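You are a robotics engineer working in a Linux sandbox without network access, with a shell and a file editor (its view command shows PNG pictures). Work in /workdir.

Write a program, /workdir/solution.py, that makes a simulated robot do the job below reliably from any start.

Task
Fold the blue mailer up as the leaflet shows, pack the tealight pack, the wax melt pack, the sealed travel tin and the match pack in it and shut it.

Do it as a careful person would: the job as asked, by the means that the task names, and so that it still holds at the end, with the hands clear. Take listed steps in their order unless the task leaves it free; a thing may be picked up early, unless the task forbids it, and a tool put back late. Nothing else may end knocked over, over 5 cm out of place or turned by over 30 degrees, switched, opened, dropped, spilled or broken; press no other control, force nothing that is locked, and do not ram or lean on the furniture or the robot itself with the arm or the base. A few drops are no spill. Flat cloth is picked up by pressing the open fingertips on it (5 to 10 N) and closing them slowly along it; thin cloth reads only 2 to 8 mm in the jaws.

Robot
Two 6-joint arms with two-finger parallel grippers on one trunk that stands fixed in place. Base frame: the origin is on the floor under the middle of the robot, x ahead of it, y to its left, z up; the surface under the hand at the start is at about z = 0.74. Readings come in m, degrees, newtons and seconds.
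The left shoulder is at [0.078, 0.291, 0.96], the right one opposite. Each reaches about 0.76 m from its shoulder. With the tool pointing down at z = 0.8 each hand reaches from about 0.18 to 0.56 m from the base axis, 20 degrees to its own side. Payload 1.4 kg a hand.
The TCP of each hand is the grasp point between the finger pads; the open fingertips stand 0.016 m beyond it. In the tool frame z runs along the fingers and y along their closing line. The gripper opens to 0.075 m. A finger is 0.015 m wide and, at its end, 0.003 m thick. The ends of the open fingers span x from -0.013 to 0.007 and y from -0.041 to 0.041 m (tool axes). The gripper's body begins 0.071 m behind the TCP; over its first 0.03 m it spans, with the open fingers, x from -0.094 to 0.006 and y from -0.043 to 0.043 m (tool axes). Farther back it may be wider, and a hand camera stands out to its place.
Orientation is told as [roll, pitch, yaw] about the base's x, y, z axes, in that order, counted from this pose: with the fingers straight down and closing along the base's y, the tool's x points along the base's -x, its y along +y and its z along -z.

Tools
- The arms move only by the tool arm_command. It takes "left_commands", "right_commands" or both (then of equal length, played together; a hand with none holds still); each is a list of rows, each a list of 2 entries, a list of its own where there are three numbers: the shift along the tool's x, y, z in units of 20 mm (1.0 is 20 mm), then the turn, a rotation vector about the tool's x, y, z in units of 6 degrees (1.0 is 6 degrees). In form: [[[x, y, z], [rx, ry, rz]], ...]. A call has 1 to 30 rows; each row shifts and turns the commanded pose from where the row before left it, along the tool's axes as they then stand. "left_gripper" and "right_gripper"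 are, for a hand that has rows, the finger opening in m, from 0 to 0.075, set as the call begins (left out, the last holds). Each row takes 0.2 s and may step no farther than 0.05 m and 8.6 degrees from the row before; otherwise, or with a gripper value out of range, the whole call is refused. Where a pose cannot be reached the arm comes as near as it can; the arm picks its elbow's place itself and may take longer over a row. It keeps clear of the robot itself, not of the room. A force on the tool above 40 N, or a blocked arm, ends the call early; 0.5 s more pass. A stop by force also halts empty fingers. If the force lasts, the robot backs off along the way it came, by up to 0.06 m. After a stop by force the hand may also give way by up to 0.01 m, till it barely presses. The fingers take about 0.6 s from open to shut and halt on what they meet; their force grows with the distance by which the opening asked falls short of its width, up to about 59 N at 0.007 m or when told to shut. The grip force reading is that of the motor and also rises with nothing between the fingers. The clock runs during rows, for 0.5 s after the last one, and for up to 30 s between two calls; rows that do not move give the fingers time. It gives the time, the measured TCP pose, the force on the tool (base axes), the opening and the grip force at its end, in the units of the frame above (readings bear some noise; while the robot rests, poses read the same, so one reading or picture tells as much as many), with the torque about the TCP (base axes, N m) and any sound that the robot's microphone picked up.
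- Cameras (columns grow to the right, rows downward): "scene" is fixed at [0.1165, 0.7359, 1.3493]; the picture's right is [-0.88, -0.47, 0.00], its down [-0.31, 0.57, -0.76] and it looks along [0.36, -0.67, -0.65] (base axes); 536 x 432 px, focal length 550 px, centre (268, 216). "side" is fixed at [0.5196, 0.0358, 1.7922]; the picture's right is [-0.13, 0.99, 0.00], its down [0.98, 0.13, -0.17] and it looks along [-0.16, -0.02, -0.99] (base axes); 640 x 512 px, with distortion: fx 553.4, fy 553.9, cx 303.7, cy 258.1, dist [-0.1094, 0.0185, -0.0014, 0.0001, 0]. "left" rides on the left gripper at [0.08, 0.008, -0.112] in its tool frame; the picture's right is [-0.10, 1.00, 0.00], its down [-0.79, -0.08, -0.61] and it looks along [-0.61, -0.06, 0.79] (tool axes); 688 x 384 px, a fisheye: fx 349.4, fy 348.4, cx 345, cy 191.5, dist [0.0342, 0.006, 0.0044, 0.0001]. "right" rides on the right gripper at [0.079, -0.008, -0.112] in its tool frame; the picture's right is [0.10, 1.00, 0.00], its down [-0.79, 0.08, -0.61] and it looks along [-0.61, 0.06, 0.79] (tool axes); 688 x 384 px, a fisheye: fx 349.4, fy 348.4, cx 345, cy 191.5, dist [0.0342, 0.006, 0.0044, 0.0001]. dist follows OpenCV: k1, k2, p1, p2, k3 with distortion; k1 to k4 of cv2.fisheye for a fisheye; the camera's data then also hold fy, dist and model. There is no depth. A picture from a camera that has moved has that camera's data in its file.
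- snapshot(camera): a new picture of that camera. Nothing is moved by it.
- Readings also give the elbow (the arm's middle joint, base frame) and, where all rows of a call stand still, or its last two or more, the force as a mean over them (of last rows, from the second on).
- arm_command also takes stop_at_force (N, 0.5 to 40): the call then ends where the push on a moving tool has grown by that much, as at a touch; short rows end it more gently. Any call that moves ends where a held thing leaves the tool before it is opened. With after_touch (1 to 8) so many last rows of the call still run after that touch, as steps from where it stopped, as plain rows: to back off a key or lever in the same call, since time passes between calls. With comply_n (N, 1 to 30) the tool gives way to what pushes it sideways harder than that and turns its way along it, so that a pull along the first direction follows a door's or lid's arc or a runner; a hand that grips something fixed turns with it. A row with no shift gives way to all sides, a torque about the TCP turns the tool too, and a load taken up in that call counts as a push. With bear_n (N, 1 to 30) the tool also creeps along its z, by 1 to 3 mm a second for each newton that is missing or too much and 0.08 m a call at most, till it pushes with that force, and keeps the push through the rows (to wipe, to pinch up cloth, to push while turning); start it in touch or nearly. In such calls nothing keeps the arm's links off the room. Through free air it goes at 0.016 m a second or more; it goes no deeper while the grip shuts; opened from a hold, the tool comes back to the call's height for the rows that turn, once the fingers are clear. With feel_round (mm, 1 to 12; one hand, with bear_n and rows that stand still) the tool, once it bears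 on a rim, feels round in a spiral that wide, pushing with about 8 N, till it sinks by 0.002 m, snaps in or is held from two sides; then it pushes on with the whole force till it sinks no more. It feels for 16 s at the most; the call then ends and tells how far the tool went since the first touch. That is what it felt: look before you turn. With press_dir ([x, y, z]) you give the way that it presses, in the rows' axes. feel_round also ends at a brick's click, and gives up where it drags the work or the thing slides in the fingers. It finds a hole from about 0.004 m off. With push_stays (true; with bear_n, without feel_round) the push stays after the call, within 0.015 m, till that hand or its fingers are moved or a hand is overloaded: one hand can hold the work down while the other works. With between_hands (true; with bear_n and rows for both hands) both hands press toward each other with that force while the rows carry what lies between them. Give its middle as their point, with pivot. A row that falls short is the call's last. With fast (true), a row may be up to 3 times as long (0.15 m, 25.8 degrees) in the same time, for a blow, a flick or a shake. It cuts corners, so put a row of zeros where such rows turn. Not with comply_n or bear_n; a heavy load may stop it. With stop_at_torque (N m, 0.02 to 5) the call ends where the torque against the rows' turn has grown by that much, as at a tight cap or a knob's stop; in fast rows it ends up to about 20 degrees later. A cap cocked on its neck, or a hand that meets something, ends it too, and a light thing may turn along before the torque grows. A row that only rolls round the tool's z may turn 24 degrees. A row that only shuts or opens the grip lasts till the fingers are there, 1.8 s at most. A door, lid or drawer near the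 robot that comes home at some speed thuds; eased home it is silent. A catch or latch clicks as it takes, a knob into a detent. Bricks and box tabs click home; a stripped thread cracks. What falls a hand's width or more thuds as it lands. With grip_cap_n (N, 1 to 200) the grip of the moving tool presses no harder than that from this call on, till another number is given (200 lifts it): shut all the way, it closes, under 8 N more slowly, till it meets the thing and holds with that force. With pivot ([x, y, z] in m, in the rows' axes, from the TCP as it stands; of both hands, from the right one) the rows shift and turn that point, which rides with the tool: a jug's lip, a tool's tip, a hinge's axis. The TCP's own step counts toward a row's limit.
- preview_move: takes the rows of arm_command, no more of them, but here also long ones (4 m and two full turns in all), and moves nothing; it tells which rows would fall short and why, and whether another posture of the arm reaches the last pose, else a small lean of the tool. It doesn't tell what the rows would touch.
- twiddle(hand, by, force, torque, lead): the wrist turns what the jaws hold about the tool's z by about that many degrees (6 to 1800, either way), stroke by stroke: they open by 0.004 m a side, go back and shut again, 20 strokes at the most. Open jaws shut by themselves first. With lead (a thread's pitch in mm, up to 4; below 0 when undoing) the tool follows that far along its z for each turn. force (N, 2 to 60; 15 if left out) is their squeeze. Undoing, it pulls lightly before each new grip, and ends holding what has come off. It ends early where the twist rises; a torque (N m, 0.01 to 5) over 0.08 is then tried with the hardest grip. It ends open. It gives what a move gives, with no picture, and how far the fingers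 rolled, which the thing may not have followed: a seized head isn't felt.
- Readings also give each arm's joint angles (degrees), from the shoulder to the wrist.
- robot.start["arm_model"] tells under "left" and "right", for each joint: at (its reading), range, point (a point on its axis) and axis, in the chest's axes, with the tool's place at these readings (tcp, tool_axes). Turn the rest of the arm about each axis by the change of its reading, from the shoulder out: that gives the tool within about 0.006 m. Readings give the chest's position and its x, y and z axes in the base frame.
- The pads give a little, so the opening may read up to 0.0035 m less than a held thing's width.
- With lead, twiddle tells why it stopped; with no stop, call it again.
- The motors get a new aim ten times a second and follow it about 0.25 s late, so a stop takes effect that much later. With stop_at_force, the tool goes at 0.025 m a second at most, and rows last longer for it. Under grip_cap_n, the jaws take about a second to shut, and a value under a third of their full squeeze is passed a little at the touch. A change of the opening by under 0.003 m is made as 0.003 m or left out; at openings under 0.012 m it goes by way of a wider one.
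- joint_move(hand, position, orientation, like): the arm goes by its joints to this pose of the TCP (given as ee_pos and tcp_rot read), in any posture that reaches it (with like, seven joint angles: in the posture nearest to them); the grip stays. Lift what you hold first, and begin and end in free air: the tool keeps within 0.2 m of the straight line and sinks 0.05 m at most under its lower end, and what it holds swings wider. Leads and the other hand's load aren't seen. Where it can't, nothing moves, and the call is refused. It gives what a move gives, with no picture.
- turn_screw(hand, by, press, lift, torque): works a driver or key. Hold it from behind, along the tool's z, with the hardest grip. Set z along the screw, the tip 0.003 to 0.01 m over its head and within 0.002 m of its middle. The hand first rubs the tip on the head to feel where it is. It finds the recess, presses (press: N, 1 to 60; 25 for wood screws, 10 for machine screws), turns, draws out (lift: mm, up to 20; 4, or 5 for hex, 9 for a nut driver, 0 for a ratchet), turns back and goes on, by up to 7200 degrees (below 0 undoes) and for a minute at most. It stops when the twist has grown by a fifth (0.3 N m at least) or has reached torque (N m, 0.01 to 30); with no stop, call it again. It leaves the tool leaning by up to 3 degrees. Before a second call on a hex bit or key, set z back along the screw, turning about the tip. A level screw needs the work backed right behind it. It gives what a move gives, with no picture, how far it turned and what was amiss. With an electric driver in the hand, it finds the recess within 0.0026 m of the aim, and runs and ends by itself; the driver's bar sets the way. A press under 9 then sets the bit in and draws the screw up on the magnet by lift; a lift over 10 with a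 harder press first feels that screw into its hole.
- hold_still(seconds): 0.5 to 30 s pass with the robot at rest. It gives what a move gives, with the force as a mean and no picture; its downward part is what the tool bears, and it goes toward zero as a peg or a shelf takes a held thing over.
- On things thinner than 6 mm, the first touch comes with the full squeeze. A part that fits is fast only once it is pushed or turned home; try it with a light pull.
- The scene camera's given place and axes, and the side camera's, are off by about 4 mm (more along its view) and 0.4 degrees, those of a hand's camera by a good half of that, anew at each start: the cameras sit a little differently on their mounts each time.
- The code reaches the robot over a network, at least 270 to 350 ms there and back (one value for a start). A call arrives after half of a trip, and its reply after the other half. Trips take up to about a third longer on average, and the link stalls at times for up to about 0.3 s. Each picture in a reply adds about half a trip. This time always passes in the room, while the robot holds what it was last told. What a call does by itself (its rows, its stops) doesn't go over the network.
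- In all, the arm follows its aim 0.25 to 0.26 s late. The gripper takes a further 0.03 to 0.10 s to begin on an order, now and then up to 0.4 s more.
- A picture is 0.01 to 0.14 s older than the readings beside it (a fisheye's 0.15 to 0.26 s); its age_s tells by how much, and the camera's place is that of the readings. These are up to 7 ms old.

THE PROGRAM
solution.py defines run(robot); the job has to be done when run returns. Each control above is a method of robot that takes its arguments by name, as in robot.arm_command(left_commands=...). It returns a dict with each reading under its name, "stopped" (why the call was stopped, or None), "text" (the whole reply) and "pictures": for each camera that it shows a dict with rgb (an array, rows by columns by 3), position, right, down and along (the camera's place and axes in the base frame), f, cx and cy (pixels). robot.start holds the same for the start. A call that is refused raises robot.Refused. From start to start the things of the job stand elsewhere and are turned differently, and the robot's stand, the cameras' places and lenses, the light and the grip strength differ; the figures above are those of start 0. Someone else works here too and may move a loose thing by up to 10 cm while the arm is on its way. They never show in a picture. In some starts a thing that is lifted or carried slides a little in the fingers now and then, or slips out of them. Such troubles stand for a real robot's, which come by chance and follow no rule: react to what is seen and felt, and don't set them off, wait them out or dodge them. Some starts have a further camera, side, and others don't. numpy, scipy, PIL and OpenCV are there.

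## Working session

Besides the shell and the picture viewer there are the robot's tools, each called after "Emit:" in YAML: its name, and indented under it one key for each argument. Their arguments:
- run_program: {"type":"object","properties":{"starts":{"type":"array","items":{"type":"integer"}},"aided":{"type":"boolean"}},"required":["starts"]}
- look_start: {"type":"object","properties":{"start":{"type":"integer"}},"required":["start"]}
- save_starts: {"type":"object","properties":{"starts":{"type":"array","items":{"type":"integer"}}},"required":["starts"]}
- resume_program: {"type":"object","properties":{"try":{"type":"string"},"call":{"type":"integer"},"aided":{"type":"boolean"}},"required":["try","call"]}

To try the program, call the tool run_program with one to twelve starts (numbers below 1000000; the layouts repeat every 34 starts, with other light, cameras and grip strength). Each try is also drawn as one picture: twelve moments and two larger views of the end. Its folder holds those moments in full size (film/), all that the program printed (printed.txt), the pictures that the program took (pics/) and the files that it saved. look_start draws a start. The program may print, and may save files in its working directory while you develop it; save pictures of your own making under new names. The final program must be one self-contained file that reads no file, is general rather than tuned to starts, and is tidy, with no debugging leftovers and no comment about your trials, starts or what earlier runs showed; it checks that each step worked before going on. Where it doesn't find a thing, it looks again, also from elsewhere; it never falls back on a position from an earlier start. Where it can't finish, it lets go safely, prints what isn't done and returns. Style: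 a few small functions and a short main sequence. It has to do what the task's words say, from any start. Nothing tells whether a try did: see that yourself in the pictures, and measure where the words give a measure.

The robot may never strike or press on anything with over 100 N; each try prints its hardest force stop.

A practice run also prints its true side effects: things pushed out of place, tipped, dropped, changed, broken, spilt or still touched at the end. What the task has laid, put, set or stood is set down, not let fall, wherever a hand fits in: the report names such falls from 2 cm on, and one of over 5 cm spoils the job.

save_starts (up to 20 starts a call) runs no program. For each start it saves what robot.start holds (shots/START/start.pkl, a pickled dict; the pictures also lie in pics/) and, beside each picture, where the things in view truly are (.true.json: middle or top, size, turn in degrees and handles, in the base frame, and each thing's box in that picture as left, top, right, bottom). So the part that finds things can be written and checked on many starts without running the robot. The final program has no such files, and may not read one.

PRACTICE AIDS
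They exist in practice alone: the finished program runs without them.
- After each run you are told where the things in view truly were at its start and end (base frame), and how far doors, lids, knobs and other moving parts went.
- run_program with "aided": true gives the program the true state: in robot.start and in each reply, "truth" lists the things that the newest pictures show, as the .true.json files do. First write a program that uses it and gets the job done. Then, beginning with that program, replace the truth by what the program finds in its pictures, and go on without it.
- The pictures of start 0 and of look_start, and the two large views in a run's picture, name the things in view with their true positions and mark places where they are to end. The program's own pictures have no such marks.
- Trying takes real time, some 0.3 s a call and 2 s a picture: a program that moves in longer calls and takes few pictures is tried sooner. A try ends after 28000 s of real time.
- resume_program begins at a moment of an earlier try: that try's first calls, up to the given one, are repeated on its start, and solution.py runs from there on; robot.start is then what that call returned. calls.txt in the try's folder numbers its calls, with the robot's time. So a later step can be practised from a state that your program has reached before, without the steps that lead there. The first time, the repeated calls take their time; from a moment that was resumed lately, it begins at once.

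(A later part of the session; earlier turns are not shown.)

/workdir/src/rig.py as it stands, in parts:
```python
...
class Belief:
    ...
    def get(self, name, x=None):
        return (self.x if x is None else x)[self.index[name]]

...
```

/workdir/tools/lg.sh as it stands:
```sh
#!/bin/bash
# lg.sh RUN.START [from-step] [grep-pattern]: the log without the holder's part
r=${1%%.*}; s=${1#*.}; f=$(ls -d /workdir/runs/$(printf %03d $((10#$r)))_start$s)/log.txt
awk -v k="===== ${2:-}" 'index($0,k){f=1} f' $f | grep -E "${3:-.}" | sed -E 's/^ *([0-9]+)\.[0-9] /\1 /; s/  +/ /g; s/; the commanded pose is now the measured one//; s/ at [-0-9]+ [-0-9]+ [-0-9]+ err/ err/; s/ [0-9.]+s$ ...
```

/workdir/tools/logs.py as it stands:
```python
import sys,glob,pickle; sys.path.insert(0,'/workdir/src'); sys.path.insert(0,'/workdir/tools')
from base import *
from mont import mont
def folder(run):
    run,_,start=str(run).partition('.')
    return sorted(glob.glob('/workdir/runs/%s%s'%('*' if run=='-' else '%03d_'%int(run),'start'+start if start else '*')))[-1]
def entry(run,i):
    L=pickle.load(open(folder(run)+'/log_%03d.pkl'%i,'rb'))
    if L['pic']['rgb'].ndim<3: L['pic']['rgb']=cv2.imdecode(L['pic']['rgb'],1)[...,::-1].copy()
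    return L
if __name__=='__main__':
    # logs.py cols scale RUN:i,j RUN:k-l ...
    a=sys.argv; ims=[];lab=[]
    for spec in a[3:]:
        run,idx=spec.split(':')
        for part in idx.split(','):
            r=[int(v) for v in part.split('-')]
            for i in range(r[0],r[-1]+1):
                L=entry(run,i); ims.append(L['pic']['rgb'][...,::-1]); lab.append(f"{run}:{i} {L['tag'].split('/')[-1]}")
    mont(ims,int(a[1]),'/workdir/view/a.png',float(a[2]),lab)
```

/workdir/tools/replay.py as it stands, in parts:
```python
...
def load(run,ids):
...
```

```bash
cd /workdir; W=190 tools/lg.sh 69.22 fold_flaps | cut -c1-190 | head -70; W=190 tools/lg.sh 69.22 shut_lid | cut -c1-190 | head -70
```

```text
683 c373 ===== fold_flaps
686 c374 fly | R 316 -145 173 e -2 -2 -1 F -0.0 0.0 1.3 w74.9
689 c375 hover | L -32 -58 96 e -2 -0 -0 F -0.2 -0.4 0.3 w40.0
689 c378 #118 LOOK hover n262 ag0.97 err -3 -1 -1
693 c379 pinch | L -30 -56 39 e -0 2 3 F 0.5 -0.1 -1.3 w40.0
695 c380 pinch | L -30 -57 37 e 0 1 1 F 0.1 -0.2 -0.5 w2.6
697 c381 carry | L -39 -63 37 e 1 4 1 F 0.2 -0.1 -0.5 w2.6
698 c382 let_go | L -28 -55 37 e 2 3 1 F 0.3 -0.0 -0.7 w2.6
699 c383 let_go | L -30 -57 36 e -0 1 -0 F 0.1 -0.1 0.0 w39.6
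701 c384 let_go | L -31 -58 90 e -1 0 -6 F -0.7 -0.5 2.9 w39.6
701 c387 #121 LOOK face_robot n283 ag0.97 err -3 -0 -0
706 c388 clamp_lid | L -144 57 120 e 3 -2 -1 F -2.0 -1.8 1.1 w49.7
706 c391 #124 LOOK clamp_lid n332 ag0.93 err -2 -1 -1
710 c392 clamp_lid | L -66 59 94 e 1 -1 2 F -0.5 -0.4 -0.3 w49.7
711 c393 clamp_lid | L -65 61 94 e 2 -1 2 F -1.3 -1.4 0.0 w2.1
713 c394 bear | L -66 62 94 e 1 1 2 F -0.4 -0.4 -7.1 w2.1
717 c395 fold_wing | L -66 62 94 e 1 1 2 F -0.4 -0.4 -7.2 w2.1 | R 169 108 113 e 1 1 3 F 0.0 -1.3 -0.0 w61.9
717 c398 #127 LOOK fold_wing n318 ag0.95 err -5 -0 -0
721 c399 fold_wing | L -67 61 94 e 1 1 2 F -0.6 -0.5 -7.0 w2.1 | R 114 108 105 e -0 1 -1 F 0.9 -0.9 0.3 w61.9
723 c400 sweep | L -67 63 94 e 2 2 2 F -2.8 2.7 -7.2 w2.2 | R 115 87 103 e -3 -5 -3 F 1.2 -3.1 0.5 w61.7
723 c400 felt wing 5>12.9 T2.9
724 c401 sweep | L -68 62 94 e 0 1 1 F -0.9 2.2 -7.3 w2.2 | R 115 82 105 e -1 3 -2 F 0.6 -3.5 0.4 w61.7
724 c401 felt wing 25>21.7 T3.2
725 c402 sweep | L -68 62 94 e 0 1 2 F 0.3 2.1 -7.4 w2.2 | R 111 71 104 e 1 3 -2 F -0.7 -3.6 0.1 w61.7
725 c402 felt wing 45>40.4 T3.4
727 c403 sweep | L -67 62 94 e 1 2 1 F 1.4 1.5 -7.2 w2.2 | R 96 55 105 e -4 -5 -1 F -1.4 -2.0 0.3 w61.9
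727 c403 felt wing 65>73.7 T2.0
728 c404 sweep | L -67 62 93 e 1 1 1 F 1.6 0.1 -7.1 w2.1 | R 86 54 106 e -3 -2 -0 F -0.7 -1.1 -0.1 w61.9
728 c404 felt wing 85>89.6 T0.8
730 c405 sweep | L -67 62 93 e 1 1 1 F 1.4 -1.0 -7.1 w2.1 | R 76 56 106 e 0 -0 -0 F -1.0 -0.4 -0.5 w62.0
730 c405 felt wing 105>104.7 T0.9
731 c406 sweep | L -67 62 94 e 1 2 1 F 1.6 -1.8 -7.1 w2.1 | R 65 61 109 e 1 1 3 F -2.3 1.0 -0.7 w62.0
731 c406 felt wing 125>125.0 T2.5
732 c407 sweep | L -68 62 94 e 0 1 1 F 2.0 -1.9 -7.2 w2.1 | R 61 64 110 e -0 2 4 F -2.2 1.2 -0.6 w62.1
732 c407 felt wing 130>132.6 T2.5
734 c408 fold_wing | L -67 62 94 e 1 1 1 F -0.2 -0.1 -7.1 w2.1 | R 62 56 105 e 1 -1 -1 F -0.2 0.5 -0.6 w4.9
736 c409 fold_wing | L -67 62 94 e 1 1 1 F -0.2 -0.1 -7.1 w2.1 | R 61 61 108 e 2 -3 1 F -0.6 -0.0 -1.1 w62.4
738 c410 fold_wing | L -67 62 94 e 1 1 1 F -0.2 -0.1 -7.1 w2.1 | R 158 56 132 e -1 -1 2 F 0.5 -1.4 0.4 w62.4
738 c413 #130 LOOK fold_wing n318 ag0.92 err -5 -0 0 wingR=89(91)
742 c414 take_tuck | L -68 60 94 e 2 1 2 F -0.3 -0.1 -7.0 w2.1 | R 111 58 216 e 1 -1 3 F 0.2 -0.2 -1.0 w56.4
742 c417 #133 LOOK take_tuck n369 ag0.94 err -3 0 -0
747 c418 take_tuck | L -68 59 94 e 2 1 2 F -0.7 -0.5 -7.0 w2.1 | R 20 62 200 e -0 2 3 F 0.1 -0.1 -0.6 w56.4
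749 c419 take_tuck | L -68 59 94 e 2 1 2 F -0.6 -0.5 -7.0 w2.1 | R 20 58 201 e 0 -2 3 F -0.1 0.9 -1.1 w2.2
753 c420 twist_tuck | L -70 89 88 e -3 13 -0 F -0.3 -5.4 -3.9 w2.1 | R 21 91 169 e 1 1 3 F 0.3 0.1 0.2 w2.1
759 c422 #134 PEEK paused err -6 -3 -0 TILT18 lid=1(-4) tuck=1(99)
762 c423 twist_tuck | L -71 66 93 e -4 5 1 F 0.8 -0.3 -5.9 w2.1 | R 18 42 189 e -2 -1 2 F 0.1 0.5 -0.7 w2.1
764 c424 change_hands | L 73 57 85 e 4 -0 -7 F 0.3 -0.2 0.6 w62.4
765 c425 change_hands | L 147 55 122 e -2 -1 0 F 0.7 -0.7 0.6 w62.4
768 c426 bear | R -17 42 188 e 3 -2 1 F 0.2 1.1 -7.8 w2.1
769 c427 fold_wing | L 165 107 113 e -3 -1 2 F 0.8 -1.4 0.6 w62.4 | R -18 43 188 e 2 -1 2 F -0.1 0.6 -7.5 w2.1
769 c430 #137 LOOK fold_wing n451 ag0.95 err -4 1 -0 tuck=58(62)
773 c431 fold_wing | L 113 110 99 e -2 0 -6 F 1.4 -0.5 1.1 w62.4 | R -24 43 189 e 0 0 2 F 0.2 0.7 -7.4 w2.1
775 c432 sweep | L 116 90 99 e -2 -4 -7 F 1.1 -3.1 1.2 w62.1 | R -23 44 188 e 1 1 2 F -2.2 3.4 -5.5 w2.1
775 c432 felt wing 5>11.4 T3.0
776 c433 sweep | L 113 83 101 e -3 2 -6 F 0.9 -3.5 1.4 w62.1 | R -25 46 188 e -1 4 2 F -1.4 1.1 -4.9 w2.1
776 c433 felt wing 25>23.5 T3.1
777 c434 sweep | L 107 71 103 e -3 0 -4 F 0.3 -3.7 1.3 w62.3 | R -25 47 188 e -1 4 2 F -0.2 0.1 -4.7 w2.1
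777 c434 felt wing 45>47.8 T2.6
778 c435 sweep | L 96 59 103 e -4 -4 -5 F -0.4 -1.4 1.2 w62.4 | R -24 45 188 e 0 3 2 F 1.4 -0.1 -5.4 w2.1
778 c435 felt wing 65>73.4 T0.9
780 c436 sweep | L 87 58 104 e -2 -0 -4 F -0.3 -0.5 0.7 w62.4 | R -24 45 189 e 0 3 2 F 1.2 -1.4 -6.1 w2.1
780 c436 felt wing 85>87.5 T0.3
781 c437 sweep | L 75 59 105 e -0 1 -4 F -0.4 -0.1 0.5 w62.4 | R -24 45 189 e 0 3 2 F 1.3 -1.8 -6.4 w2.1
781 c437 felt wing 105>106.1 T0.3
782 c438 sweep | L 65 62 106 e 1 -1 -2 F -0.3 -0.0 0.2 w62.5 | R -24 45 189 e 0 3 2 F 1.1 -2.4 -6.6 w2.1
782 c438 felt wing 125>124.1 T0.2
784 c439 sweep | L 61 64 108 e -0 -0 0 F -0.7 0.5 -0.1 w62.5 | R -24 45 189 e -0 3 2 F 1.2 -2.4 -6.5 w2.1
784 c439 felt wing 130>130.1 T0.8
785 c440 fold_wing | L 65 67 106 e 4 10 -2 F 0.2 -1.6 0.1 w4.9 | R -21 42 189 e 3 -0 2 F -0.2 -0.3 -7.0 w2.1
787 c441 fold_wing | L 61 67 107 e 2 0 -1 F -0.6 -0.1 -0.0 w62.1 | R -21 43 189 e 3 0 2 F -0.2 -0.4 -7.1 w2.1
799 c448 ===== shut_lid
800 c449 bring_lid_down | L 191 -16 187 e 1 4 -3 F 1.0 -0.8 1.3 w45.1
803 c450 hover | R -123 -49 91 e 2 2 1 F -2.4 -1.4 0.5 w0.0
803 c453 #143 LOOK hover n332 ag0.91 err -5 -1 -0
808 c454 steady | R -84 -46 65 e -4 5 5 F 3.8 0.1 -8.5 w0.0
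808 c457 #146 LOOK steady n299 ag0.90 err -6 -2 -0 lid=-1(-1)
812 c458 bring_lid_down | L -5 58 228 e -2 -0 2 F 0.9 -0.8 -0.2 w45.1 | R -86 -45 65 e -4 6 5 F 3.1 -0.4 -8.9 w0.0
816 c459 bring_lid_down | L -2 25 151 e 2 1 -5 F 0.5 1.6 -3.6 w45.2 | R -86 -45 64 e -4 6 4 F 2.8 -1.2 -9.0 w0.0
817 c460 bring_lid_down | L -2 16 143 e 1 -1 -4 F 0.2 1.9 -3.5 w45.2 | R -86 -45 64 e -4 6 4 F 2.8 -1.2 -9.0 w0.0
817 c460 wedge lid 18 tuck 116
818 c461 bring_lid_down | L -2 11 139 e 1 -1 -4 F 0.5 1.6 -3.0 w45.2 | R -86 -45 64 e -4 6 4 F 2.7 -1.2 -9.0 w0.0
818 c461 wedge lid 22 tuck 115
819 c462 bring_lid_down | L -3 6 135 e 1 -0 -4 F 0.5 1.6 -2.6 w45.2 | R -86 -45 64 e -4 6 4 F 2.7 -1.2 -9.0 w0.0
819 c462 wedge lid 27 tuck 115
821 c463 bring_lid_down | L -3 3 130 e 1 -0 -3 F 0.1 1.8 -2.9 w40.4 | R -86 -45 64 e -4 6 4 F 2.7 -1.2 -9.0 w0.0
821 c463 wedge lid 32 tuck 120
822 c464 bring_lid_down | L -2 1 127 e 1 1 -3 F 0.2 1.7 -2.7 w40.4 | R -86 -45 64 e -4 6 4 F 2.6 -1.4 -9.0 w0.0
822 c464 wedge lid 33 tuck 122
823 c465 bring_lid_down | L -2 -3 123 e 1 3 -2 F 0.1 1.5 -2.3 w40.4 | R -86 -45 65 e -4 6 5 F 2.8 -1.3 -9.0 w0.0
823 c465 wedge lid 37 tuck 122
825 c466 bring_lid_down | L -3 -10 117 e 0 3 -1 F 0.5 0.6 -1.5 w40.4 | R -86 -45 64 e -4 6 4 F 2.6 -1.3 -9.2 w0.0
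825 c466 wedge lid 43 tuck 120
827 c467 bring_lid_down | R -169 -52 91 e 1 -1 1 F -1.8 -1.6 0.7 w0.0
830 c468 bring_lid_down | L -4 -15 110 e -1 5 1 F 0.4 -0.6 -0.9 w40.2
830 c468 wedge lid 48 tuck 122
831 c469 bring_lid_down | L -4 -20 102 e -1 5 1 F 0.4 -1.0 -0.8 w40.4
831 c469 wedge lid 54 tuck 121
833 c470 bring_lid_down | L -3 -24 96 e -0 5 4 F -0.0 -0.2 -2.4 w40.2
833 c470 wedge lid 58 tuck 121
834 c471 bring_lid_down | L -3 -29 87 e -0 3 2 F -0.2 0.0 -2.7 w40.4
834 c471 wedge lid 65 tuck 119
835 c472 bring_lid_down | L -4 -33 79 e -0 -0 -1 F 0.3 -0.1 -2.4 w40.4
835 c472 wedge lid 71 tuck 114
835 c473 !! bring_lid_down stopped in row 9 (left hand): the held thing left the tool
839 c474 bring_lid_down | L -2 -38 79 e 1 -3 -3 F 0.2 -0.6 -2.8 w39.9
841 c475 press_lid | L -1 -42 77 e 2 5 -5 F 1.0 -1.3 -1.6 w64.0
841 c475 wedge lid 81 tuck 30
845 c476 press_lid | L -2 -43 75 e 2 6 10 F -2.7 -1.6 -15.8 w64.0
845 c476 wedge lid 82 tuck 29
851 c477 press_lid | L -0 -37 178 e 3 -0 -7 F 0.1 -0.1 1.8 w64.0
855 c478 fly | L 320 -140 175 e 2 -0 1 F -0.3 0.1 -0.6 w64.0 | R -338 -115 174 e 3 -1 -1 F -0.4 -0.2 1.1 w0.0
855 c482 #150 LOOK shut_lid n436 ag0.95 err -4 -0 0 tuck=84(100)
855 c482 !! WITHDRAW the lid does not stay shut
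855 c483 #151 PEEK failed err -4 -0 0 front=92(?) back=89(?) lid=80(?) tuck=84(100) outerL=90(90) topL=80(81) innerL=99(98) fearL=90(?) bearL=90(?) wingL=90(91) outerR=89(90) topR=80(82) inn
859 c484 fly | L 328 -106 176 e 1 1 1 F -0.2 -0.1 -1.0 w64.0
859 c484 joint_move
861 c486 fly | R -328 -153 175 e 4 -0 1 F -0.7 -0.3 -0.2 w0.0
861 c486 joint_move
863 c491 #155 LOOK regain n563 ag0.96 err -3 -0 0 tuck=88(100)
869 c492 fly | L 3 -46 150 e 3 -1 -0 F -0.2 -0.1 -0.3 w64.0
872 c493 press_lid | L 7 -58 81 e 10 -7 3 F -4.4 0.8 -9.0 w63.6
872 c493 wedge lid 78 tuck 15
877 c494 press_lid | L -6 -45 79 e -2 8 17 F -4.5 -1.1 -19.0 w63.8
877 c494 wedge lid 76 tuck 38
883 c495 press_lid | L -3 -43 176 e 0 -1 -5 F 0.7 -0.3 1.7 w64.0
886 c496 fly | L 327 -104 176 e 1 3 2 F 0.0 -0.5 -1.2 w64.0 | R -331 -154 174 e 1 -1 -1 F -0.3 0.1 0.6 w0.0
886 c500 #159 LOOK shut_lid n570 ag0.95 err -4 -1 -0 tuck=87(99)
886 c500 !! WITHDRAW the lid does not stay shut
886 c501 #160 PEEK failed err -4 -1 -0 front=92(90) back=91(?) lid=77(?) tuck=87(99) outerL=89(90) topL=80(81) innerL=99(98) fearL=90(?) bearL=90(?) wingL=90(91) outerR=89(90) topR=80(82) in
891 c502 fly | L 343 -108 176 e 0 3 2 F -0.0 -0.4 -1.3 w64.0
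891 c502 joint_move
893 c504 fly | R -313 -175 174 e 2 -0 -0 F -0.4 0.0 0.3 w0.0
893 c504 joint_move
894 c509 #164 LOOK regain n578 ag0.96 err -4 -1 -0
900 c510 fly | L 3 -46 151 e 3 -1 1 F -0.6 0.1 -0.9 w64.0
904 c511 press_lid | L 8 -57 82 e 11 -8 3 F -4.3 0.7 -8.6 w63.7
904 c511 wedge lid 78 tuck 16
909 c512 press_lid | L -2 -48 80 e 1 3 17 F -5.4 -1.0 -19.7 w63.7
909 c512 wedge lid 77 tuck 30
914 c513 press_lid | L -3 -42 177 e 0 -1 -4 F 0.4 -0.2 1.3 w64.0
```

```bash
cd /workdir; cat tools/inbox.py; ls runs/069_start22/ | head -20; ls runs/069_start22/film
```

```text
"""inbox.py RUN[.START]: true places of the packed items in the mailer's frame, whenever they change"""
import sys,re; sys.path.insert(0,'/workdir/tools')
from logs import *
from see import *
run,_,st=sys.argv[1].partition('.')
for d in sorted(glob.glob('/workdir/runs/%03d_start%s'%(int(run),st or '*'))):
    last={}; o=''; m=None; tilt=0
    for f in sorted(glob.glob(d+'/log_*.pkl'))[85:]:
        L=pickle.load(open(f,'rb')); T={t['name']:t for t in L['truth'] or []}
        if 'blue mailer' not in T: continue
        m=T['blue mailer']; tilt=max(tilt,m['tilt'])
        if m['tilt']>3: continue
        a=np.radians(m['yaw']); ch=''
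        for n in ITEMS:
            if n in T:
                p=apply(np.linalg.inv(lying([*m['centre'][:2],a])),T[n]['centre'])*1000
                if abs(p[0])<90 and abs(p[1])<60 and (n not in last or abs(p-last[n]).max()>3.5):
                    last[n]=p; ch+=' %s(%.0f,%.0f,%.0f;%.0f)'%(n[:3],*p,(T[n]['yaw']-m['yaw']+90)%180-90)
        if ch: o+=' #%s %s:%s'%(f[-7:-4],L['tag'].split('/')[-1][:9],ch)
    print(d.split('_')[-1],'tilt',tilt,o)
calls.txt
film
film.png
log.txt
log_001.pkl
log_002.pkl
log_003.pkl
log_004.pkl
log_005.pkl
log_006.pkl
log_007.pkl
log_008.pkl
log_009.pkl
log_010.pkl
log_011.pkl
log_012.pkl
log_013.pkl
log_014.pkl
log_015.pkl
log_016.pkl
00_0s.png
01_86s.png
02_201s.png
03_363s.png
04_467s.png
05_606s.png
06_719s.png
07_771s.png
08_855s.png
09_890s.png
10_928s.png
11_961s.png
```

```bash
cd /workdir; python3 - <<'E'
import pickle,glob,sys
sys.path.insert(0,'tools')
for i in range(112,152):
    L=pickle.load(open('runs/069_start22/log_%03d.pkl'%i,'rb'))
    T={t['name']:t for t in L['truth'] or []}
    m=T.get('blue mailer')
    print(i,L['cam'],L['tag'],'%.0f'%L['clock'],m and (m['centre'],m['yaw'],m['tilt']),[(n[:3],[round(c*1000) for c in t['centre']]) for n,t in T.items() if n[:3] in('tea','wax','sea','mat')])
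E
python3 tools/logs.py 3 0.9 69.22:131,133,134,137,143,146
```

```text
112 right pack_item/in_mailer 678 ([0.407, -0.004, 0.741], -86.0, 0) [('tea', [438, 29, 752]), ('wax', [386, 26, 752]), ('sea', [443, -44, 753]), ('mat', [390, -45, 751])]
113 left attempt/pack_items 683 ([0.407, -0.004, 0.741], -86.0, 0) [('tea', [438, 29, 752]), ('wax', [386, 26, 752]), ('sea', [443, -44, 753]), ('mat', [390, -45, 751])]
114 right attempt/pack_items 683 ([0.407, -0.004, 0.741], -86.0, 0) [('tea', [438, 29, 752]), ('wax', [386, 26, 752]), ('sea', [443, -44, 753]), ('mat', [390, -45, 751])]
115 scene attempt/pack_items 683 ([0.407, -0.004, 0.741], -86.0, 0) [('tea', [438, 29, 752]), ('wax', [386, 26, 752]), ('sea', [443, -44, 753]), ('mat', [390, -45, 751])]
116 left pinch/hover 690 ([0.407, -0.004, 0.741], -86.0, 0) [('tea', [438, 29, 752]), ('wax', [386, 26, 752]), ('sea', [443, -44, 753]), ('mat', [390, -45, 751])]
117 right pinch/hover 690 ([0.407, -0.004, 0.741], -86.0, 0) [('tea', [438, 29, 752]), ('wax', [386, 26, 752]), ('sea', [443, -44, 753]), ('mat', [390, -45, 751])]
118 scene pinch/hover 690 ([0.407, -0.004, 0.741], -86.0, 0) [('tea', [438, 29, 752]), ('wax', [386, 26, 752]), ('sea', [443, -44, 753]), ('mat', [390, -45, 751])]
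119 left fold_flaps/face_robot 702 ([0.4, 0.0, 0.741], -89.0, 0) [('tea', [433, 32, 752]), ('wax', [380, 31, 752]), ('sea', [433, -41, 753]), ('mat', [380, -40, 751])]
120 right fold_flaps/face_robot 702 ([0.4, 0.0, 0.741], -89.0, 0) [('tea', [433, 32, 752]), ('wax', [380, 31, 752]), ('sea', [433, -41, 753]), ('mat', [380, -40, 751])]
121 scene fold_flaps/face_robot 702 ([0.4, 0.0, 0.741], -89.0, 0) [('tea', [433, 32, 752]), ('wax', [380, 31, 752]), ('sea', [433, -41, 753]), ('mat', [380, -40, 751])]
122 left fold_flaps/clamp_lid 706 ([0.404, 0.004, 0.741], -92.0, 0) [('tea', [437, 34, 752]), ('wax', [385, 35, 752]), ('sea', [435, -40, 753]), ('mat', [382, -36, 751])]
123 right fold_flaps/clamp_lid 706 ([0.404, 0.004, 0.741], -92.0, 0) [('tea', [437, 34, 752]), ('wax', [385, 35, 752]), ('sea', [435, -40, 753]), ('mat', [382, -36, 751])]
124 scene fold_flaps/clamp_lid 706 ([0.404, 0.004, 0.741], -92.0, 0) [('tea', [437, 34, 752]), ('wax', [385, 35, 752]), ('sea', [435, -40, 753]), ('mat', [382, -36, 751])]
125 left fold_flaps/fold_wing 717 ([0.408, 0.001, 0.741], -92.0, 0) [('tea', [441, 31, 752]), ('wax', [389, 33, 752]), ('sea', [439, -42, 753]), ('mat', [386, -37, 752])]
126 right fold_flaps/fold_wing 717 ([0.408, 0.001, 0.741], -92.0, 0) [('tea', [441, 31, 752]), ('wax', [389, 33, 752]), ('sea', [439, -42, 753]), ('mat', [386, -37, 752])]
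127 scene fold_flaps/fold_wing 717 ([0.408, 0.001, 0.741], -92.0, 0) [('tea', [441, 31, 752]), ('wax', [389, 33, 752]), ('sea', [439, -42, 753]), ('mat', [386, -37, 752])]
128 left fold_flaps/fold_wing 738 ([0.408, 0.001, 0.741], -93.0, 0) [('tea', [441, 31, 752]), ('wax', [389, 33, 752]), ('sea', [439, -43, 753]), ('mat', [386, -38, 752])]
129 right fold_flaps/fold_wing 738 ([0.408, 0.001, 0.741], -93.0, 0) [('tea', [441, 31, 752]), ('wax', [389, 33, 752]), ('sea', [439, -43, 753]), ('mat', [386, -38, 752])]
130 scene fold_flaps/fold_wing 738 ([0.408, 0.001, 0.741], -93.0, 0) [('tea', [441, 31, 752]), ('wax', [389, 33, 752]), ('sea', [439, -43, 753]), ('mat', [386, -38, 752])]
131 left fold_flaps/take_tuck 743 ([0.408, 0.001, 0.742], -93.0, 0) [('tea', [441, 31, 752]), ('wax', [389, 32, 752]), ('sea', [439, -43, 753]), ('mat', [386, -38, 752])]
132 right fold_flaps/take_tuck 743 ([0.408, 0.001, 0.741], -93.0, 0) [('tea', [441, 31, 752]), ('wax', [389, 32, 752]), ('sea', [439, -43, 753]), ('mat', [386, -38, 752])]
133 scene fold_flaps/take_tuck 743 ([0.408, 0.001, 0.741], -93.0, 0) [('tea', [441, 31, 752]), ('wax', [389, 32, 752]), ('sea', [439, -43, 753]), ('mat', [386, -38, 752])]
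134 scene twist_tuck/peek 759 ([0.411, 0.004, 0.76], -93.0, 18) [('tea', [446, 33, 760]), ('wax', [396, 35, 776]), ('sea', [443, -40, 761]), ('mat', [392, -35, 776])]
135 left fold_flaps/fold_wing 769 ([0.41, 0.004, 0.742], -93.0, 0) [('tea', [443, 34, 752]), ('wax', [392, 36, 752]), ('sea', [440, -40, 753]), ('mat', [387, -34, 752])]
136 right fold_flaps/fold_wing 769 ([0.41, 0.004, 0.742], -93.0, 0) [('tea', [443, 34, 752]), ('wax', [392, 36, 752]), ('sea', [440, -40, 753]), ('mat', [387, -34, 752])]
137 scene fold_flaps/fold_wing 769 ([0.41, 0.004, 0.742], -93.0, 0) [('tea', [443, 34, 752]), ('wax', [392, 36, 752]), ('sea', [440, -40, 753]), ('mat', [387, -34, 752])]
138 left fold_flaps/fold_wing 790 ([0.412, 0.006, 0.742], -92.0, 0) [('tea', [444, 36, 752]), ('wax', [393, 37, 752]), ('sea', [442, -38, 753]), ('mat', [390, -33, 752])]
139 right fold_flaps/fold_wing 790 ([0.412, 0.006, 0.742], -92.0, 0) [('tea', [444, 36, 752]), ('wax', [393, 37, 752]), ('sea', [442, -38, 753]), ('mat', [390, -33, 752])]
140 scene fold_flaps/fold_wing 790 ([0.412, 0.006, 0.742], -92.0, 0) [('tea', [444, 36, 752]), ('wax', [393, 37, 752]), ('sea', [442, -38, 753]), ('mat', [390, -33, 752])]
141 left steady/hover 803 ([0.411, 0.006, 0.741], -92.0, 0) [('tea', [444, 36, 752]), ('wax', [393, 37, 752]), ('sea', [442, -38, 753]), ('mat', [390, -33, 751])]
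142 right steady/hover 803 ([0.411, 0.006, 0.741], -92.0, 0) [('tea', [444, 36, 752]), ('wax', [393, 37, 752]), ('sea', [442, -38, 753]), ('mat', [390, -33, 751])]
143 scene steady/hover 803 ([0.411, 0.006, 0.741], -92.0, 0) [('tea', [444, 36, 752]), ('wax', [393, 37, 752]), ('sea', [442, -38, 753]), ('mat', [390, -33, 751])]
144 left bring_lid_down/steady 808 ([0.412, 0.008, 0.741], -92.0, 0) [('tea', [445, 38, 753]), ('wax', [394, 39, 752]), ('sea', [443, -36, 753]), ('mat', [391, -31, 751])]
145 right bring_lid_down/steady 808 ([0.412, 0.008, 0.741], -92.0, 0) [('tea', [445, 38, 753]), ('wax', [394, 39, 752]), ('sea', [443, -36, 753]), ('mat', [391, -31, 751])]
146 scene bring_lid_down/steady 808 ([0.412, 0.008, 0.741], -92.0, 0) [('tea', [445, 38, 753]), ('wax', [394, 39, 752]), ('sea', [443, -36, 753]), ('mat', [391, -31, 751])]
147 left attempt/shut_lid 855 ([0.412, 0.012, 0.741], -86.0, 0) [('tea', [417, 54, 752]), ('wax', [373, 44, 752]), ('sea', [435, -23, 753]), ('mat', [381, -28, 751])]
148 right attempt/shut_lid 855 ([0.412, 0.012, 0.741], -86.0, 0) [('tea', [417, 54, 752]), ('wax', [373, 44, 752]), ('sea', [435, -23, 753]), ('mat', [381, -28, 751])]
149 scene attempt/shut_lid 855 ([0.412, 0.012, 0.741], -86.0, 0) [('tea', [417, 54, 752]), ('wax', [373, 44, 752]), ('sea', [435, -23, 753]), ('mat', [381, -28, 751])]
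150 side attempt/shut_lid 855 ([0.412, 0.012, 0.741], -86.0, 0) [('wax', [373, 44, 752]), ('mat', [381, -28, 751])]
151 scene attempt/peek 855 ([0.412, 0.012, 0.741], -86.0, 0) [('wax', [373, 44, 752]), ('mat', [381, -28, 751])]
```

View /workdir/view/a.png

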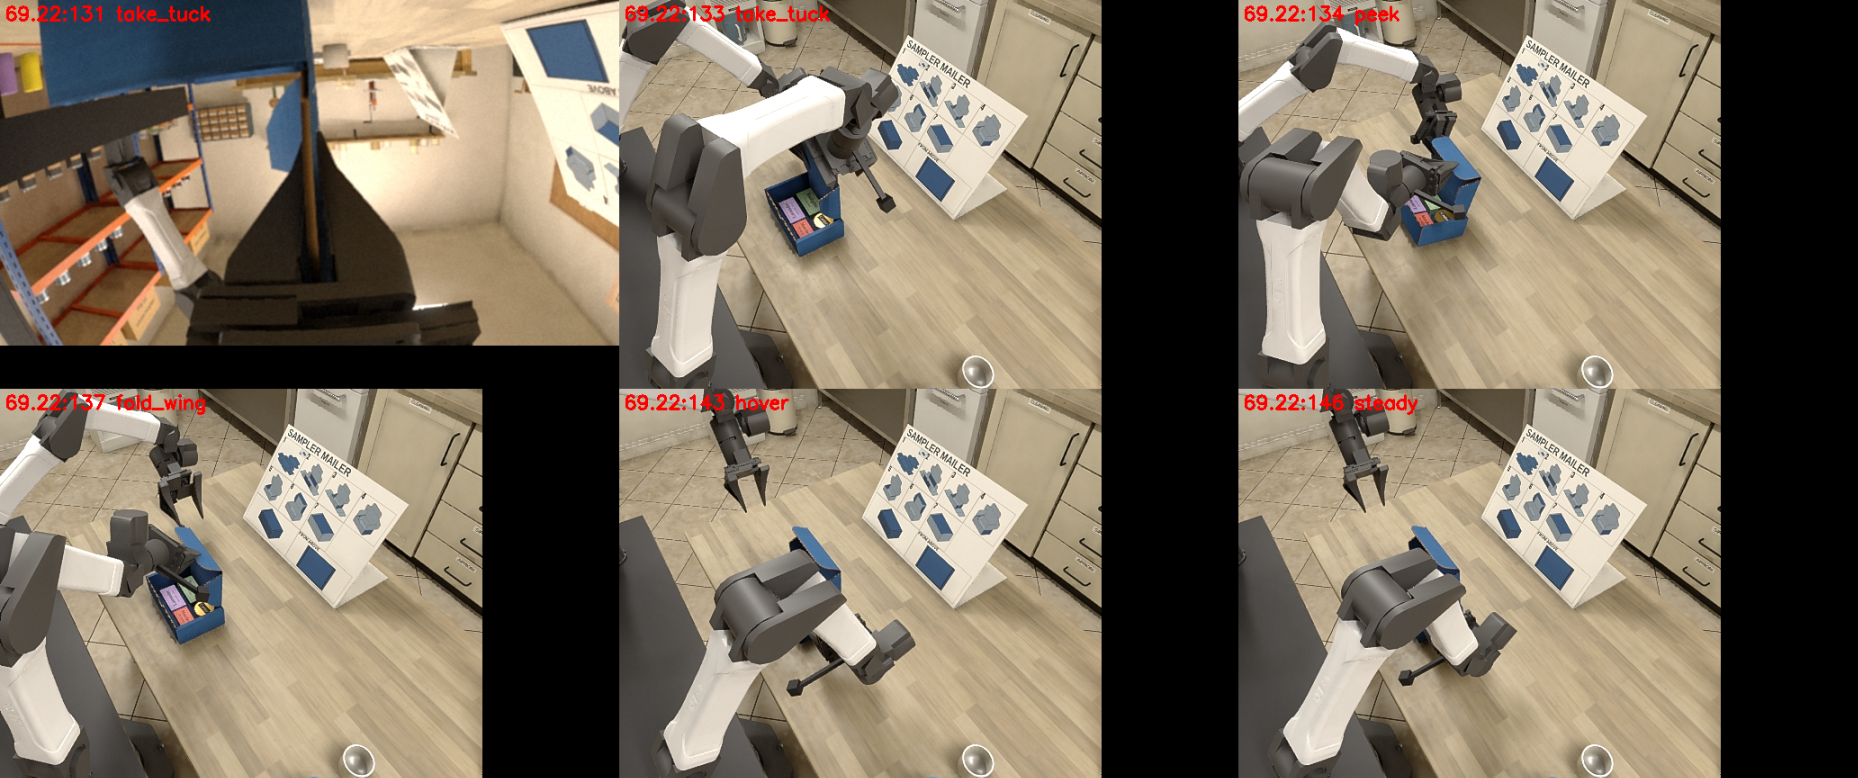

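```bash
cd /workdir; python3 tools/inbox.py 69 | sed 's/#09[0-9][^#]*//g; s/#10[0-9] lower[^#]*//g' | cut -c1-420; for s in 21 23 25; do echo == $s; W=150 tools/lg.sh 69.$s shut_lid | cut -c1-150 | sed -n '22,44p'; done
```

```text
start1 tilt 10  #118 lower_int: tea(-17,8,90;0) #120 in_mailer: tea(-29,30,12;0) #122 lower_int: wax(-18,-9,86;0) #124 in_mailer: wax(-32,-18,12;0) #126 lower_int: sea(30,5,88;86) #128 in_mailer: sea(44,26,13;87) #130 lower_int: mat(29,-10,90;-1) #132 in_mailer: sea(43,32,13;87) mat(43,-22,11;1)
start15 tilt 14  #109 in_mailer: tea(-34,29,12;0) #111 lower_int: wax(-26,-15,90;-1) #113 in_mailer: tea(-33,35,12;-1) wax(-36,-17,12;-1) #117 lower_int: sea(25,1,93;-40) #119 in_mailer: sea(41,23,13;-39) #121 lower_int: mat(30,-8,92;0) #123 in_mailer: sea(42,28,13;-38) mat(37,-18,11;1)
start17 tilt 0 
start19 tilt 9  #107 in_mailer: tea(-26,26,12;-3) #111 in_mailer: wax(-26,-17,12;-1) #113 lower_int: sea(28,3,87;44) #115 in_mailer: sea(42,24,13;46) #119 lower_int: mat(31,-6,88;1) #121 in_mailer: mat(40,-19,21;-4)
start20 tilt 14  #103 in_mailer: tea(-24,24,12;-6) #107 in_mailer: tea(-24,33,12;-5) wax(-35,-20,12;-8) #111 lower_int: sea(27,-2,89;-65) #113 in_mailer: sea(41,25,13;-57) #115 lower_int: mat(31,-9,89;1) #117 in_mailer: sea(40,30,13;-57) mat(41,-22,11;0)
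start21 tilt 11  #110 in_mailer: tea(-30,26,12;-1) #112 lower_int: wax(-19,-12,88;-1) #114 in_mailer: tea(-29,31,12;-1) wax(-32,-21,12;-1) #116 lower_int: sea(30,4,89;28) #118 in_mailer: sea(46,22,13;32) #120 lower_int: mat(31,-9,88;0) #122 in_mailer: sea(46,26,13;32) mat(41,-21,11;0)
start22 tilt 18  #102 in_mailer: tea(-31,34,12;-1) wax(-30,-18,12;-1) #106 in_mailer: sea(43,27,13;8) #110 lower_int: mat(30,-8,89;0) #112 in_mailer: sea(42,33,13;8) mat(40,-20,11;-1) #147 shut_lid: tea(-42,8,12;4) wax(-35,-37,12;0) sea(37,21,13;21) mat(38,-34,11;9)
start23 tilt 11  #105 in_mailer: tea(-34,27,12;0) #109 in_mailer: wax(-30,-17,12;-1) #114 lower_int: sea(29,2,91;-70) #116 in_mailer: sea(44,21,13;-69) #118 lower_int: mat(26,-11,87;1) #120 in_mailer: sea(44,25,13;-69) mat(36,-22,11;0)
start25 tilt 5  #129 lower_int: tea(-16,7,88;0) #131 in_mailer: tea(-24,26,12;-5) #133 lower_int: wax(-25,-15,89;-6) #135 in_mailer: tea(-25,33,12;-5) wax(-41,-21,12;-7) #137 lower_int: sea(22,-2,88;-24) #139 in_mailer: sea(44,21,13;-16) #141 lower_int: mat(32,-12,87;1) #143 in_mailer: mat(39,-21,21;0) #159 fold_wing: mat(38,-22,12;-7) #178 shut_lid: tea(-24,29,12;-4)
start27 tilt 15  #111 lower_int: tea(-19,12,88;0) #113 in_mailer: tea(-31,28,12;-3) #115 lower_int: wax(-22,-10,87;-3) #117 in_mailer: tea(-30,34,12;-2) wax(-31,-18,12;-2) #121 lower_int: sea(25,2,92;14) #123 in_mailer: sea(42,20,13;18) #125 lower_int: mat(31,-11,91;-1) #127 in_mailer: sea(42,24,13;18) mat(41,-23,11;-1)
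start28 tilt 11  #111 in_mailer: tea(-32,27,12;-6) #113 lower_int: wax(-25,-12,88;-6) #115 in_mailer: wax(-30,-15,12;-4) #117 lower_int: sea(25,5,89;-83) #119 in_mailer: sea(41,26,13;-80) #121 lower_int: mat(25,-9,91;-1) #123 in_mailer: sea(40,31,13;-79) mat(37,-23,11;-1)
start7 tilt 8  #107 in_mailer: tea(-29,28,12;-2) #111 lower_int: wax(-21,-11,89;-3) #113 in_mailer: tea(-29,35,12;-1) wax(-32,-19,12;-2) #115 lower_int: sea(26,-0,88;39) #117 in_mailer: sea(42,22,13;44) #123 lower_int: mat(29,-10,88;0) #125 in_mailer: mat(38,-20,11;0)
== 21
831 c478 wedge lid 43 tuck 119
834 c479 bring_lid_down | R -169 -50 91 e 1 1 1 F -0.3 -0.3 0.0 w0.0
836 c480 bring_lid_down | L 2 -22 105 e 5 -1 -3 F -0.3 -0.0 -3.2 w40.5
836 c480 wedge lid 53 tuck 115
837 c481 bring_lid_down | L 2 -28 95 e 5 -3 -3 F -0.8 1.5 -4.3 w40.3
837 c481 wedge lid 60 tuck 114
838 c482 bring_lid_down | L 2 -32 86 e 5 -4 -1 F -2.7 4.8 -7.1 w40.3
838 c482 wedge lid 66 tuck 113
840 c483 bring_lid_down | L 3 -30 76 e 6 -2 -1 F -2.3 5.1 -6.3 w40.3
840 c483 wedge lid 71 tuck 119
841 c484 bring_lid_down | L 2 -31 72 e 5 -2 -1 F -2.0 5.4 -5.7 w40.3
841 c484 wedge lid 74 tuck 119
841 c485 !! bring_lid_down stopped in row 8 (left hand): the held thing left the tool
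845 c486 bring_lid_down | L 5 -42 72 e 9 -6 -9 F 0.1 -0.5 -1.6 w39.9
846 c487 press_lid | L 6 -49 70 e 9 -1 -11 F 0.9 -1.0 -0.2 w64.0
846 c487 wedge lid 86 tuck 7
851 c488 press_lid | L 6 -51 60 e 10 -1 -4 F -1.0 -1.9 -11.7 w64.0
851 c488 wedge lid 93 tuck -8
857 c489 press_lid | L -0 -39 176 e 3 -1 -7 F 0.3 0.3 1.9 w63.8
860 c490 fly | L 332 -96 175 e 0 -2 1 F -0.2 0.2 -0.4 w63.8 | R -326 -130 175 e 1 3 -0 F -0.2 -0.3 -0.1 w0.0
860 c494 #154 LOOK shut_lid n543 ag0.96 err -1 -2 -0 lid=105(91) tuck=80(88)
860 c497 #157 PEEK end at 394 5 -87 front=92(89) back=89(91) lid=105(91) tuck=80(88) outerL=89(90) topL=80(81) innerL=99(98) fearL=90(?) bearL=90(?) w
== 23
858 c473 wedge lid 40 tuck 124
861 c474 bring_lid_down | R -167 -54 91 e 3 -3 1 F -1.5 -0.3 0.7 w0.0
863 c475 bring_lid_down | L -3 -15 110 e 1 7 -1 F 1.6 -1.6 0.8 w40.2
863 c475 wedge lid 47 tuck 123
865 c476 bring_lid_down | L -2 -19 101 e 1 7 -1 F 2.0 -2.7 1.2 w40.2
865 c476 wedge lid 54 tuck 123
866 c477 bring_lid_down | L -2 -24 94 e 2 6 1 F 1.8 -1.8 -0.4 w40.2
866 c477 wedge lid 59 tuck 122
868 c478 bring_lid_down | L -2 -29 85 e 1 4 0 F 1.5 -1.7 -0.8 w40.4
868 c478 wedge lid 65 tuck 119
869 c479 bring_lid_down | L -2 -31 78 e 1 3 -1 F 2.2 -2.3 -0.4 w40.2
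869 c479 wedge lid 70 tuck 118
869 c480 !! bring_lid_down stopped in row 9 (left hand): the held thing left the tool
873 c481 bring_lid_down | L 2 -41 73 e 5 -6 -8 F 0.5 -0.4 -1.6 w39.8
875 c482 press_lid | L 4 -47 72 e 7 0 -9 F 0.4 -0.8 -1.0 w64.0
875 c482 wedge lid 85 tuck 12
879 c483 press_lid | L 4 -50 62 e 7 -1 -4 F -1.2 -1.8 -11.5 w63.8
879 c483 wedge lid 93 tuck -4
885 c484 press_lid | L 0 -38 176 e 4 -0 -8 F 0.7 -0.1 2.2 w63.8
889 c485 fly | L 333 -110 175 e -0 -3 -0 F -0.3 0.4 0.2 w63.8 | R -324 -130 175 e 3 -1 -0 F -0.2 0.0 0.2 w0.0
889 c489 #152 LOOK shut_lid n523 ag0.92 err -6 -5 -1 back=89(91) lid=96(91)
889 c492 #155 PEEK end at 399 2 -89 front=91(89) back=89(91) lid=96(91) tuck=80(?) outerL=89(90) topL=80(80) innerL=99(99) fearL=90(?) bearL=90(?) win
== 25
1040 c565 wedge lid 46 tuck 120
1043 c566 bring_lid_down | R -168 -52 94 e 2 -1 4 F 0.5 0.8 -0.7 w0.0
1045 c567 bring_lid_down | L -1 -16 108 e 2 3 0 F 0.3 1.2 -1.0 w40.0
1045 c567 wedge lid 50 tuck 122
1046 c568 bring_lid_down | L -1 -21 100 e 2 3 0 F 0.3 1.0 -0.8 w40.0
1046 c568 wedge lid 55 tuck 122
1048 c569 bring_lid_down | L -1 -24 95 e 2 4 4 F -1.0 2.9 -2.9 w40.0
1048 c569 wedge lid 59 tuck 121
1049 c570 bring_lid_down | L -0 -26 87 e 3 4 4 F -0.5 2.3 -2.5 w40.3
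1049 c570 wedge lid 64 tuck 122
1051 c571 bring_lid_down | L -2 -29 82 e 2 4 3 F -0.4 1.2 -2.2 w40.5
1051 c571 wedge lid 67 tuck 120
1054 c572 bring_lid_down | L 2 -38 76 e 5 -3 -6 F 0.6 -0.8 -2.0 w40.0
1055 c573 press_lid | L 2 -46 73 e 6 1 -9 F 1.3 -1.2 -0.4 w64.0
1055 c573 wedge lid 84 tuck 16
1060 c574 press_lid | L 4 -50 60 e 7 -1 -6 F -0.1 -1.4 -10.0 w64.0
1060 c574 wedge lid 94 tuck -8
1066 c575 press_lid | L -0 -35 179 e 3 2 -5 F 0.9 -0.4 1.4 w64.0
1069 c576 fly | L 326 -129 173 e -1 2 -2 F 0.1 -0.3 1.3 w64.0 | R -335 -117 177 e -2 1 2 F -0.3 0.0 -1.7 w0.0
1069 c580 #181 LOOK shut_lid n448 ag0.97 err -12 -2 0 lid=93(91) tuck=81(88) wingL=90(90)
1069 c583 #184 PEEK end at 409 2 268 front=92(89) back=89(91) lid=93(91) tuck=81(88) outerL=89(90) topL=80(80) innerL=99(99) fearL=90(?) bearL=90(?) w
```

```bash
cd /workdir; cat runs/069_start22/printed.txt | head -30; sed -n '465,480p' runs/069_start22/calls.txt | cut -c1-220; grep -l "left the tool" runs/069*/log.txt; grep "left the tool" runs/069*/log.txt | cut -c1-160
```

```text
retry at 855 c482: the lid does not stay shut
retry at 886 c500: the lid does not stay shut
retry at 918 c518: the lid does not stay shut
retry at 951 c536: the lid does not stay shut
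FAILED in shut_lid at 958.9 the lid does not stay shut
465 823.5 s arm_command
466 825.0 s arm_command
467 827.9 s arm_command
468 830.1 s arm_command
469 831.5 s arm_command
470 833.0 s arm_command
471 834.4 s arm_command
472 835.7 s arm_command
473 838.7 s arm_command
474 839.9 s arm_command
475 841.3 s arm_command
476 845.9 s arm_command
477 851.6 s arm_command
478 855.1 s arm_command
479 855.5 s snapshot
480 856.0 s snapshot
runs/069_start19/log.txt
runs/069_start21/log.txt
runs/069_start22/log.txt
runs/069_start23/log.txt
runs/069_start27/log.txt
runs/069_start28/log.txt
runs/069_start7/log.txt
runs/069_start19/log.txt: 872.3 c496 !! shut_lid/bring_lid_down stopped in row 7 (left hand): the held thing left the tool; the commanded pose is now the measur
runs/069_start21/log.txt: 841.0 c485 !! shut_lid/bring_lid_down stopped in row 8 (left hand): the held thing left the tool; the commanded pose is now the measur
runs/069_start22/log.txt: 835.7 c473 !! shut_lid/bring_lid_down stopped in row 9 (left hand): the held thing left the tool; the commanded pose is now the measur
runs/069_start23/log.txt: 639.6 c344 !! pack_items/pack_item stopped in row 3 (right hand): the held thing left the tool; the commanded pose is now the measured
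runs/069_start23/log.txt: 869.6 c480 !! shut_lid/bring_lid_down stopped in row 9 (left hand): the held thing left the tool; the commanded pose is now the measur
runs/069_start27/log.txt: 938.6 c518 !! shut_lid/bring_lid_down stopped in row 1 (left hand): the held thing left the tool; the commanded pose is now the measur
runs/069_start28/log.txt: 919.7 c509 !! shut_lid/bring_lid_down stopped in row 8 (left hand): the held thing left the tool; the commanded pose is now the measur
runs/069_start7/log.txt: 677.1 c376 !! pack_item/put_aside stopped in row 3 (right hand): the held thing left the tool; the commanded pose is now the measured o
```

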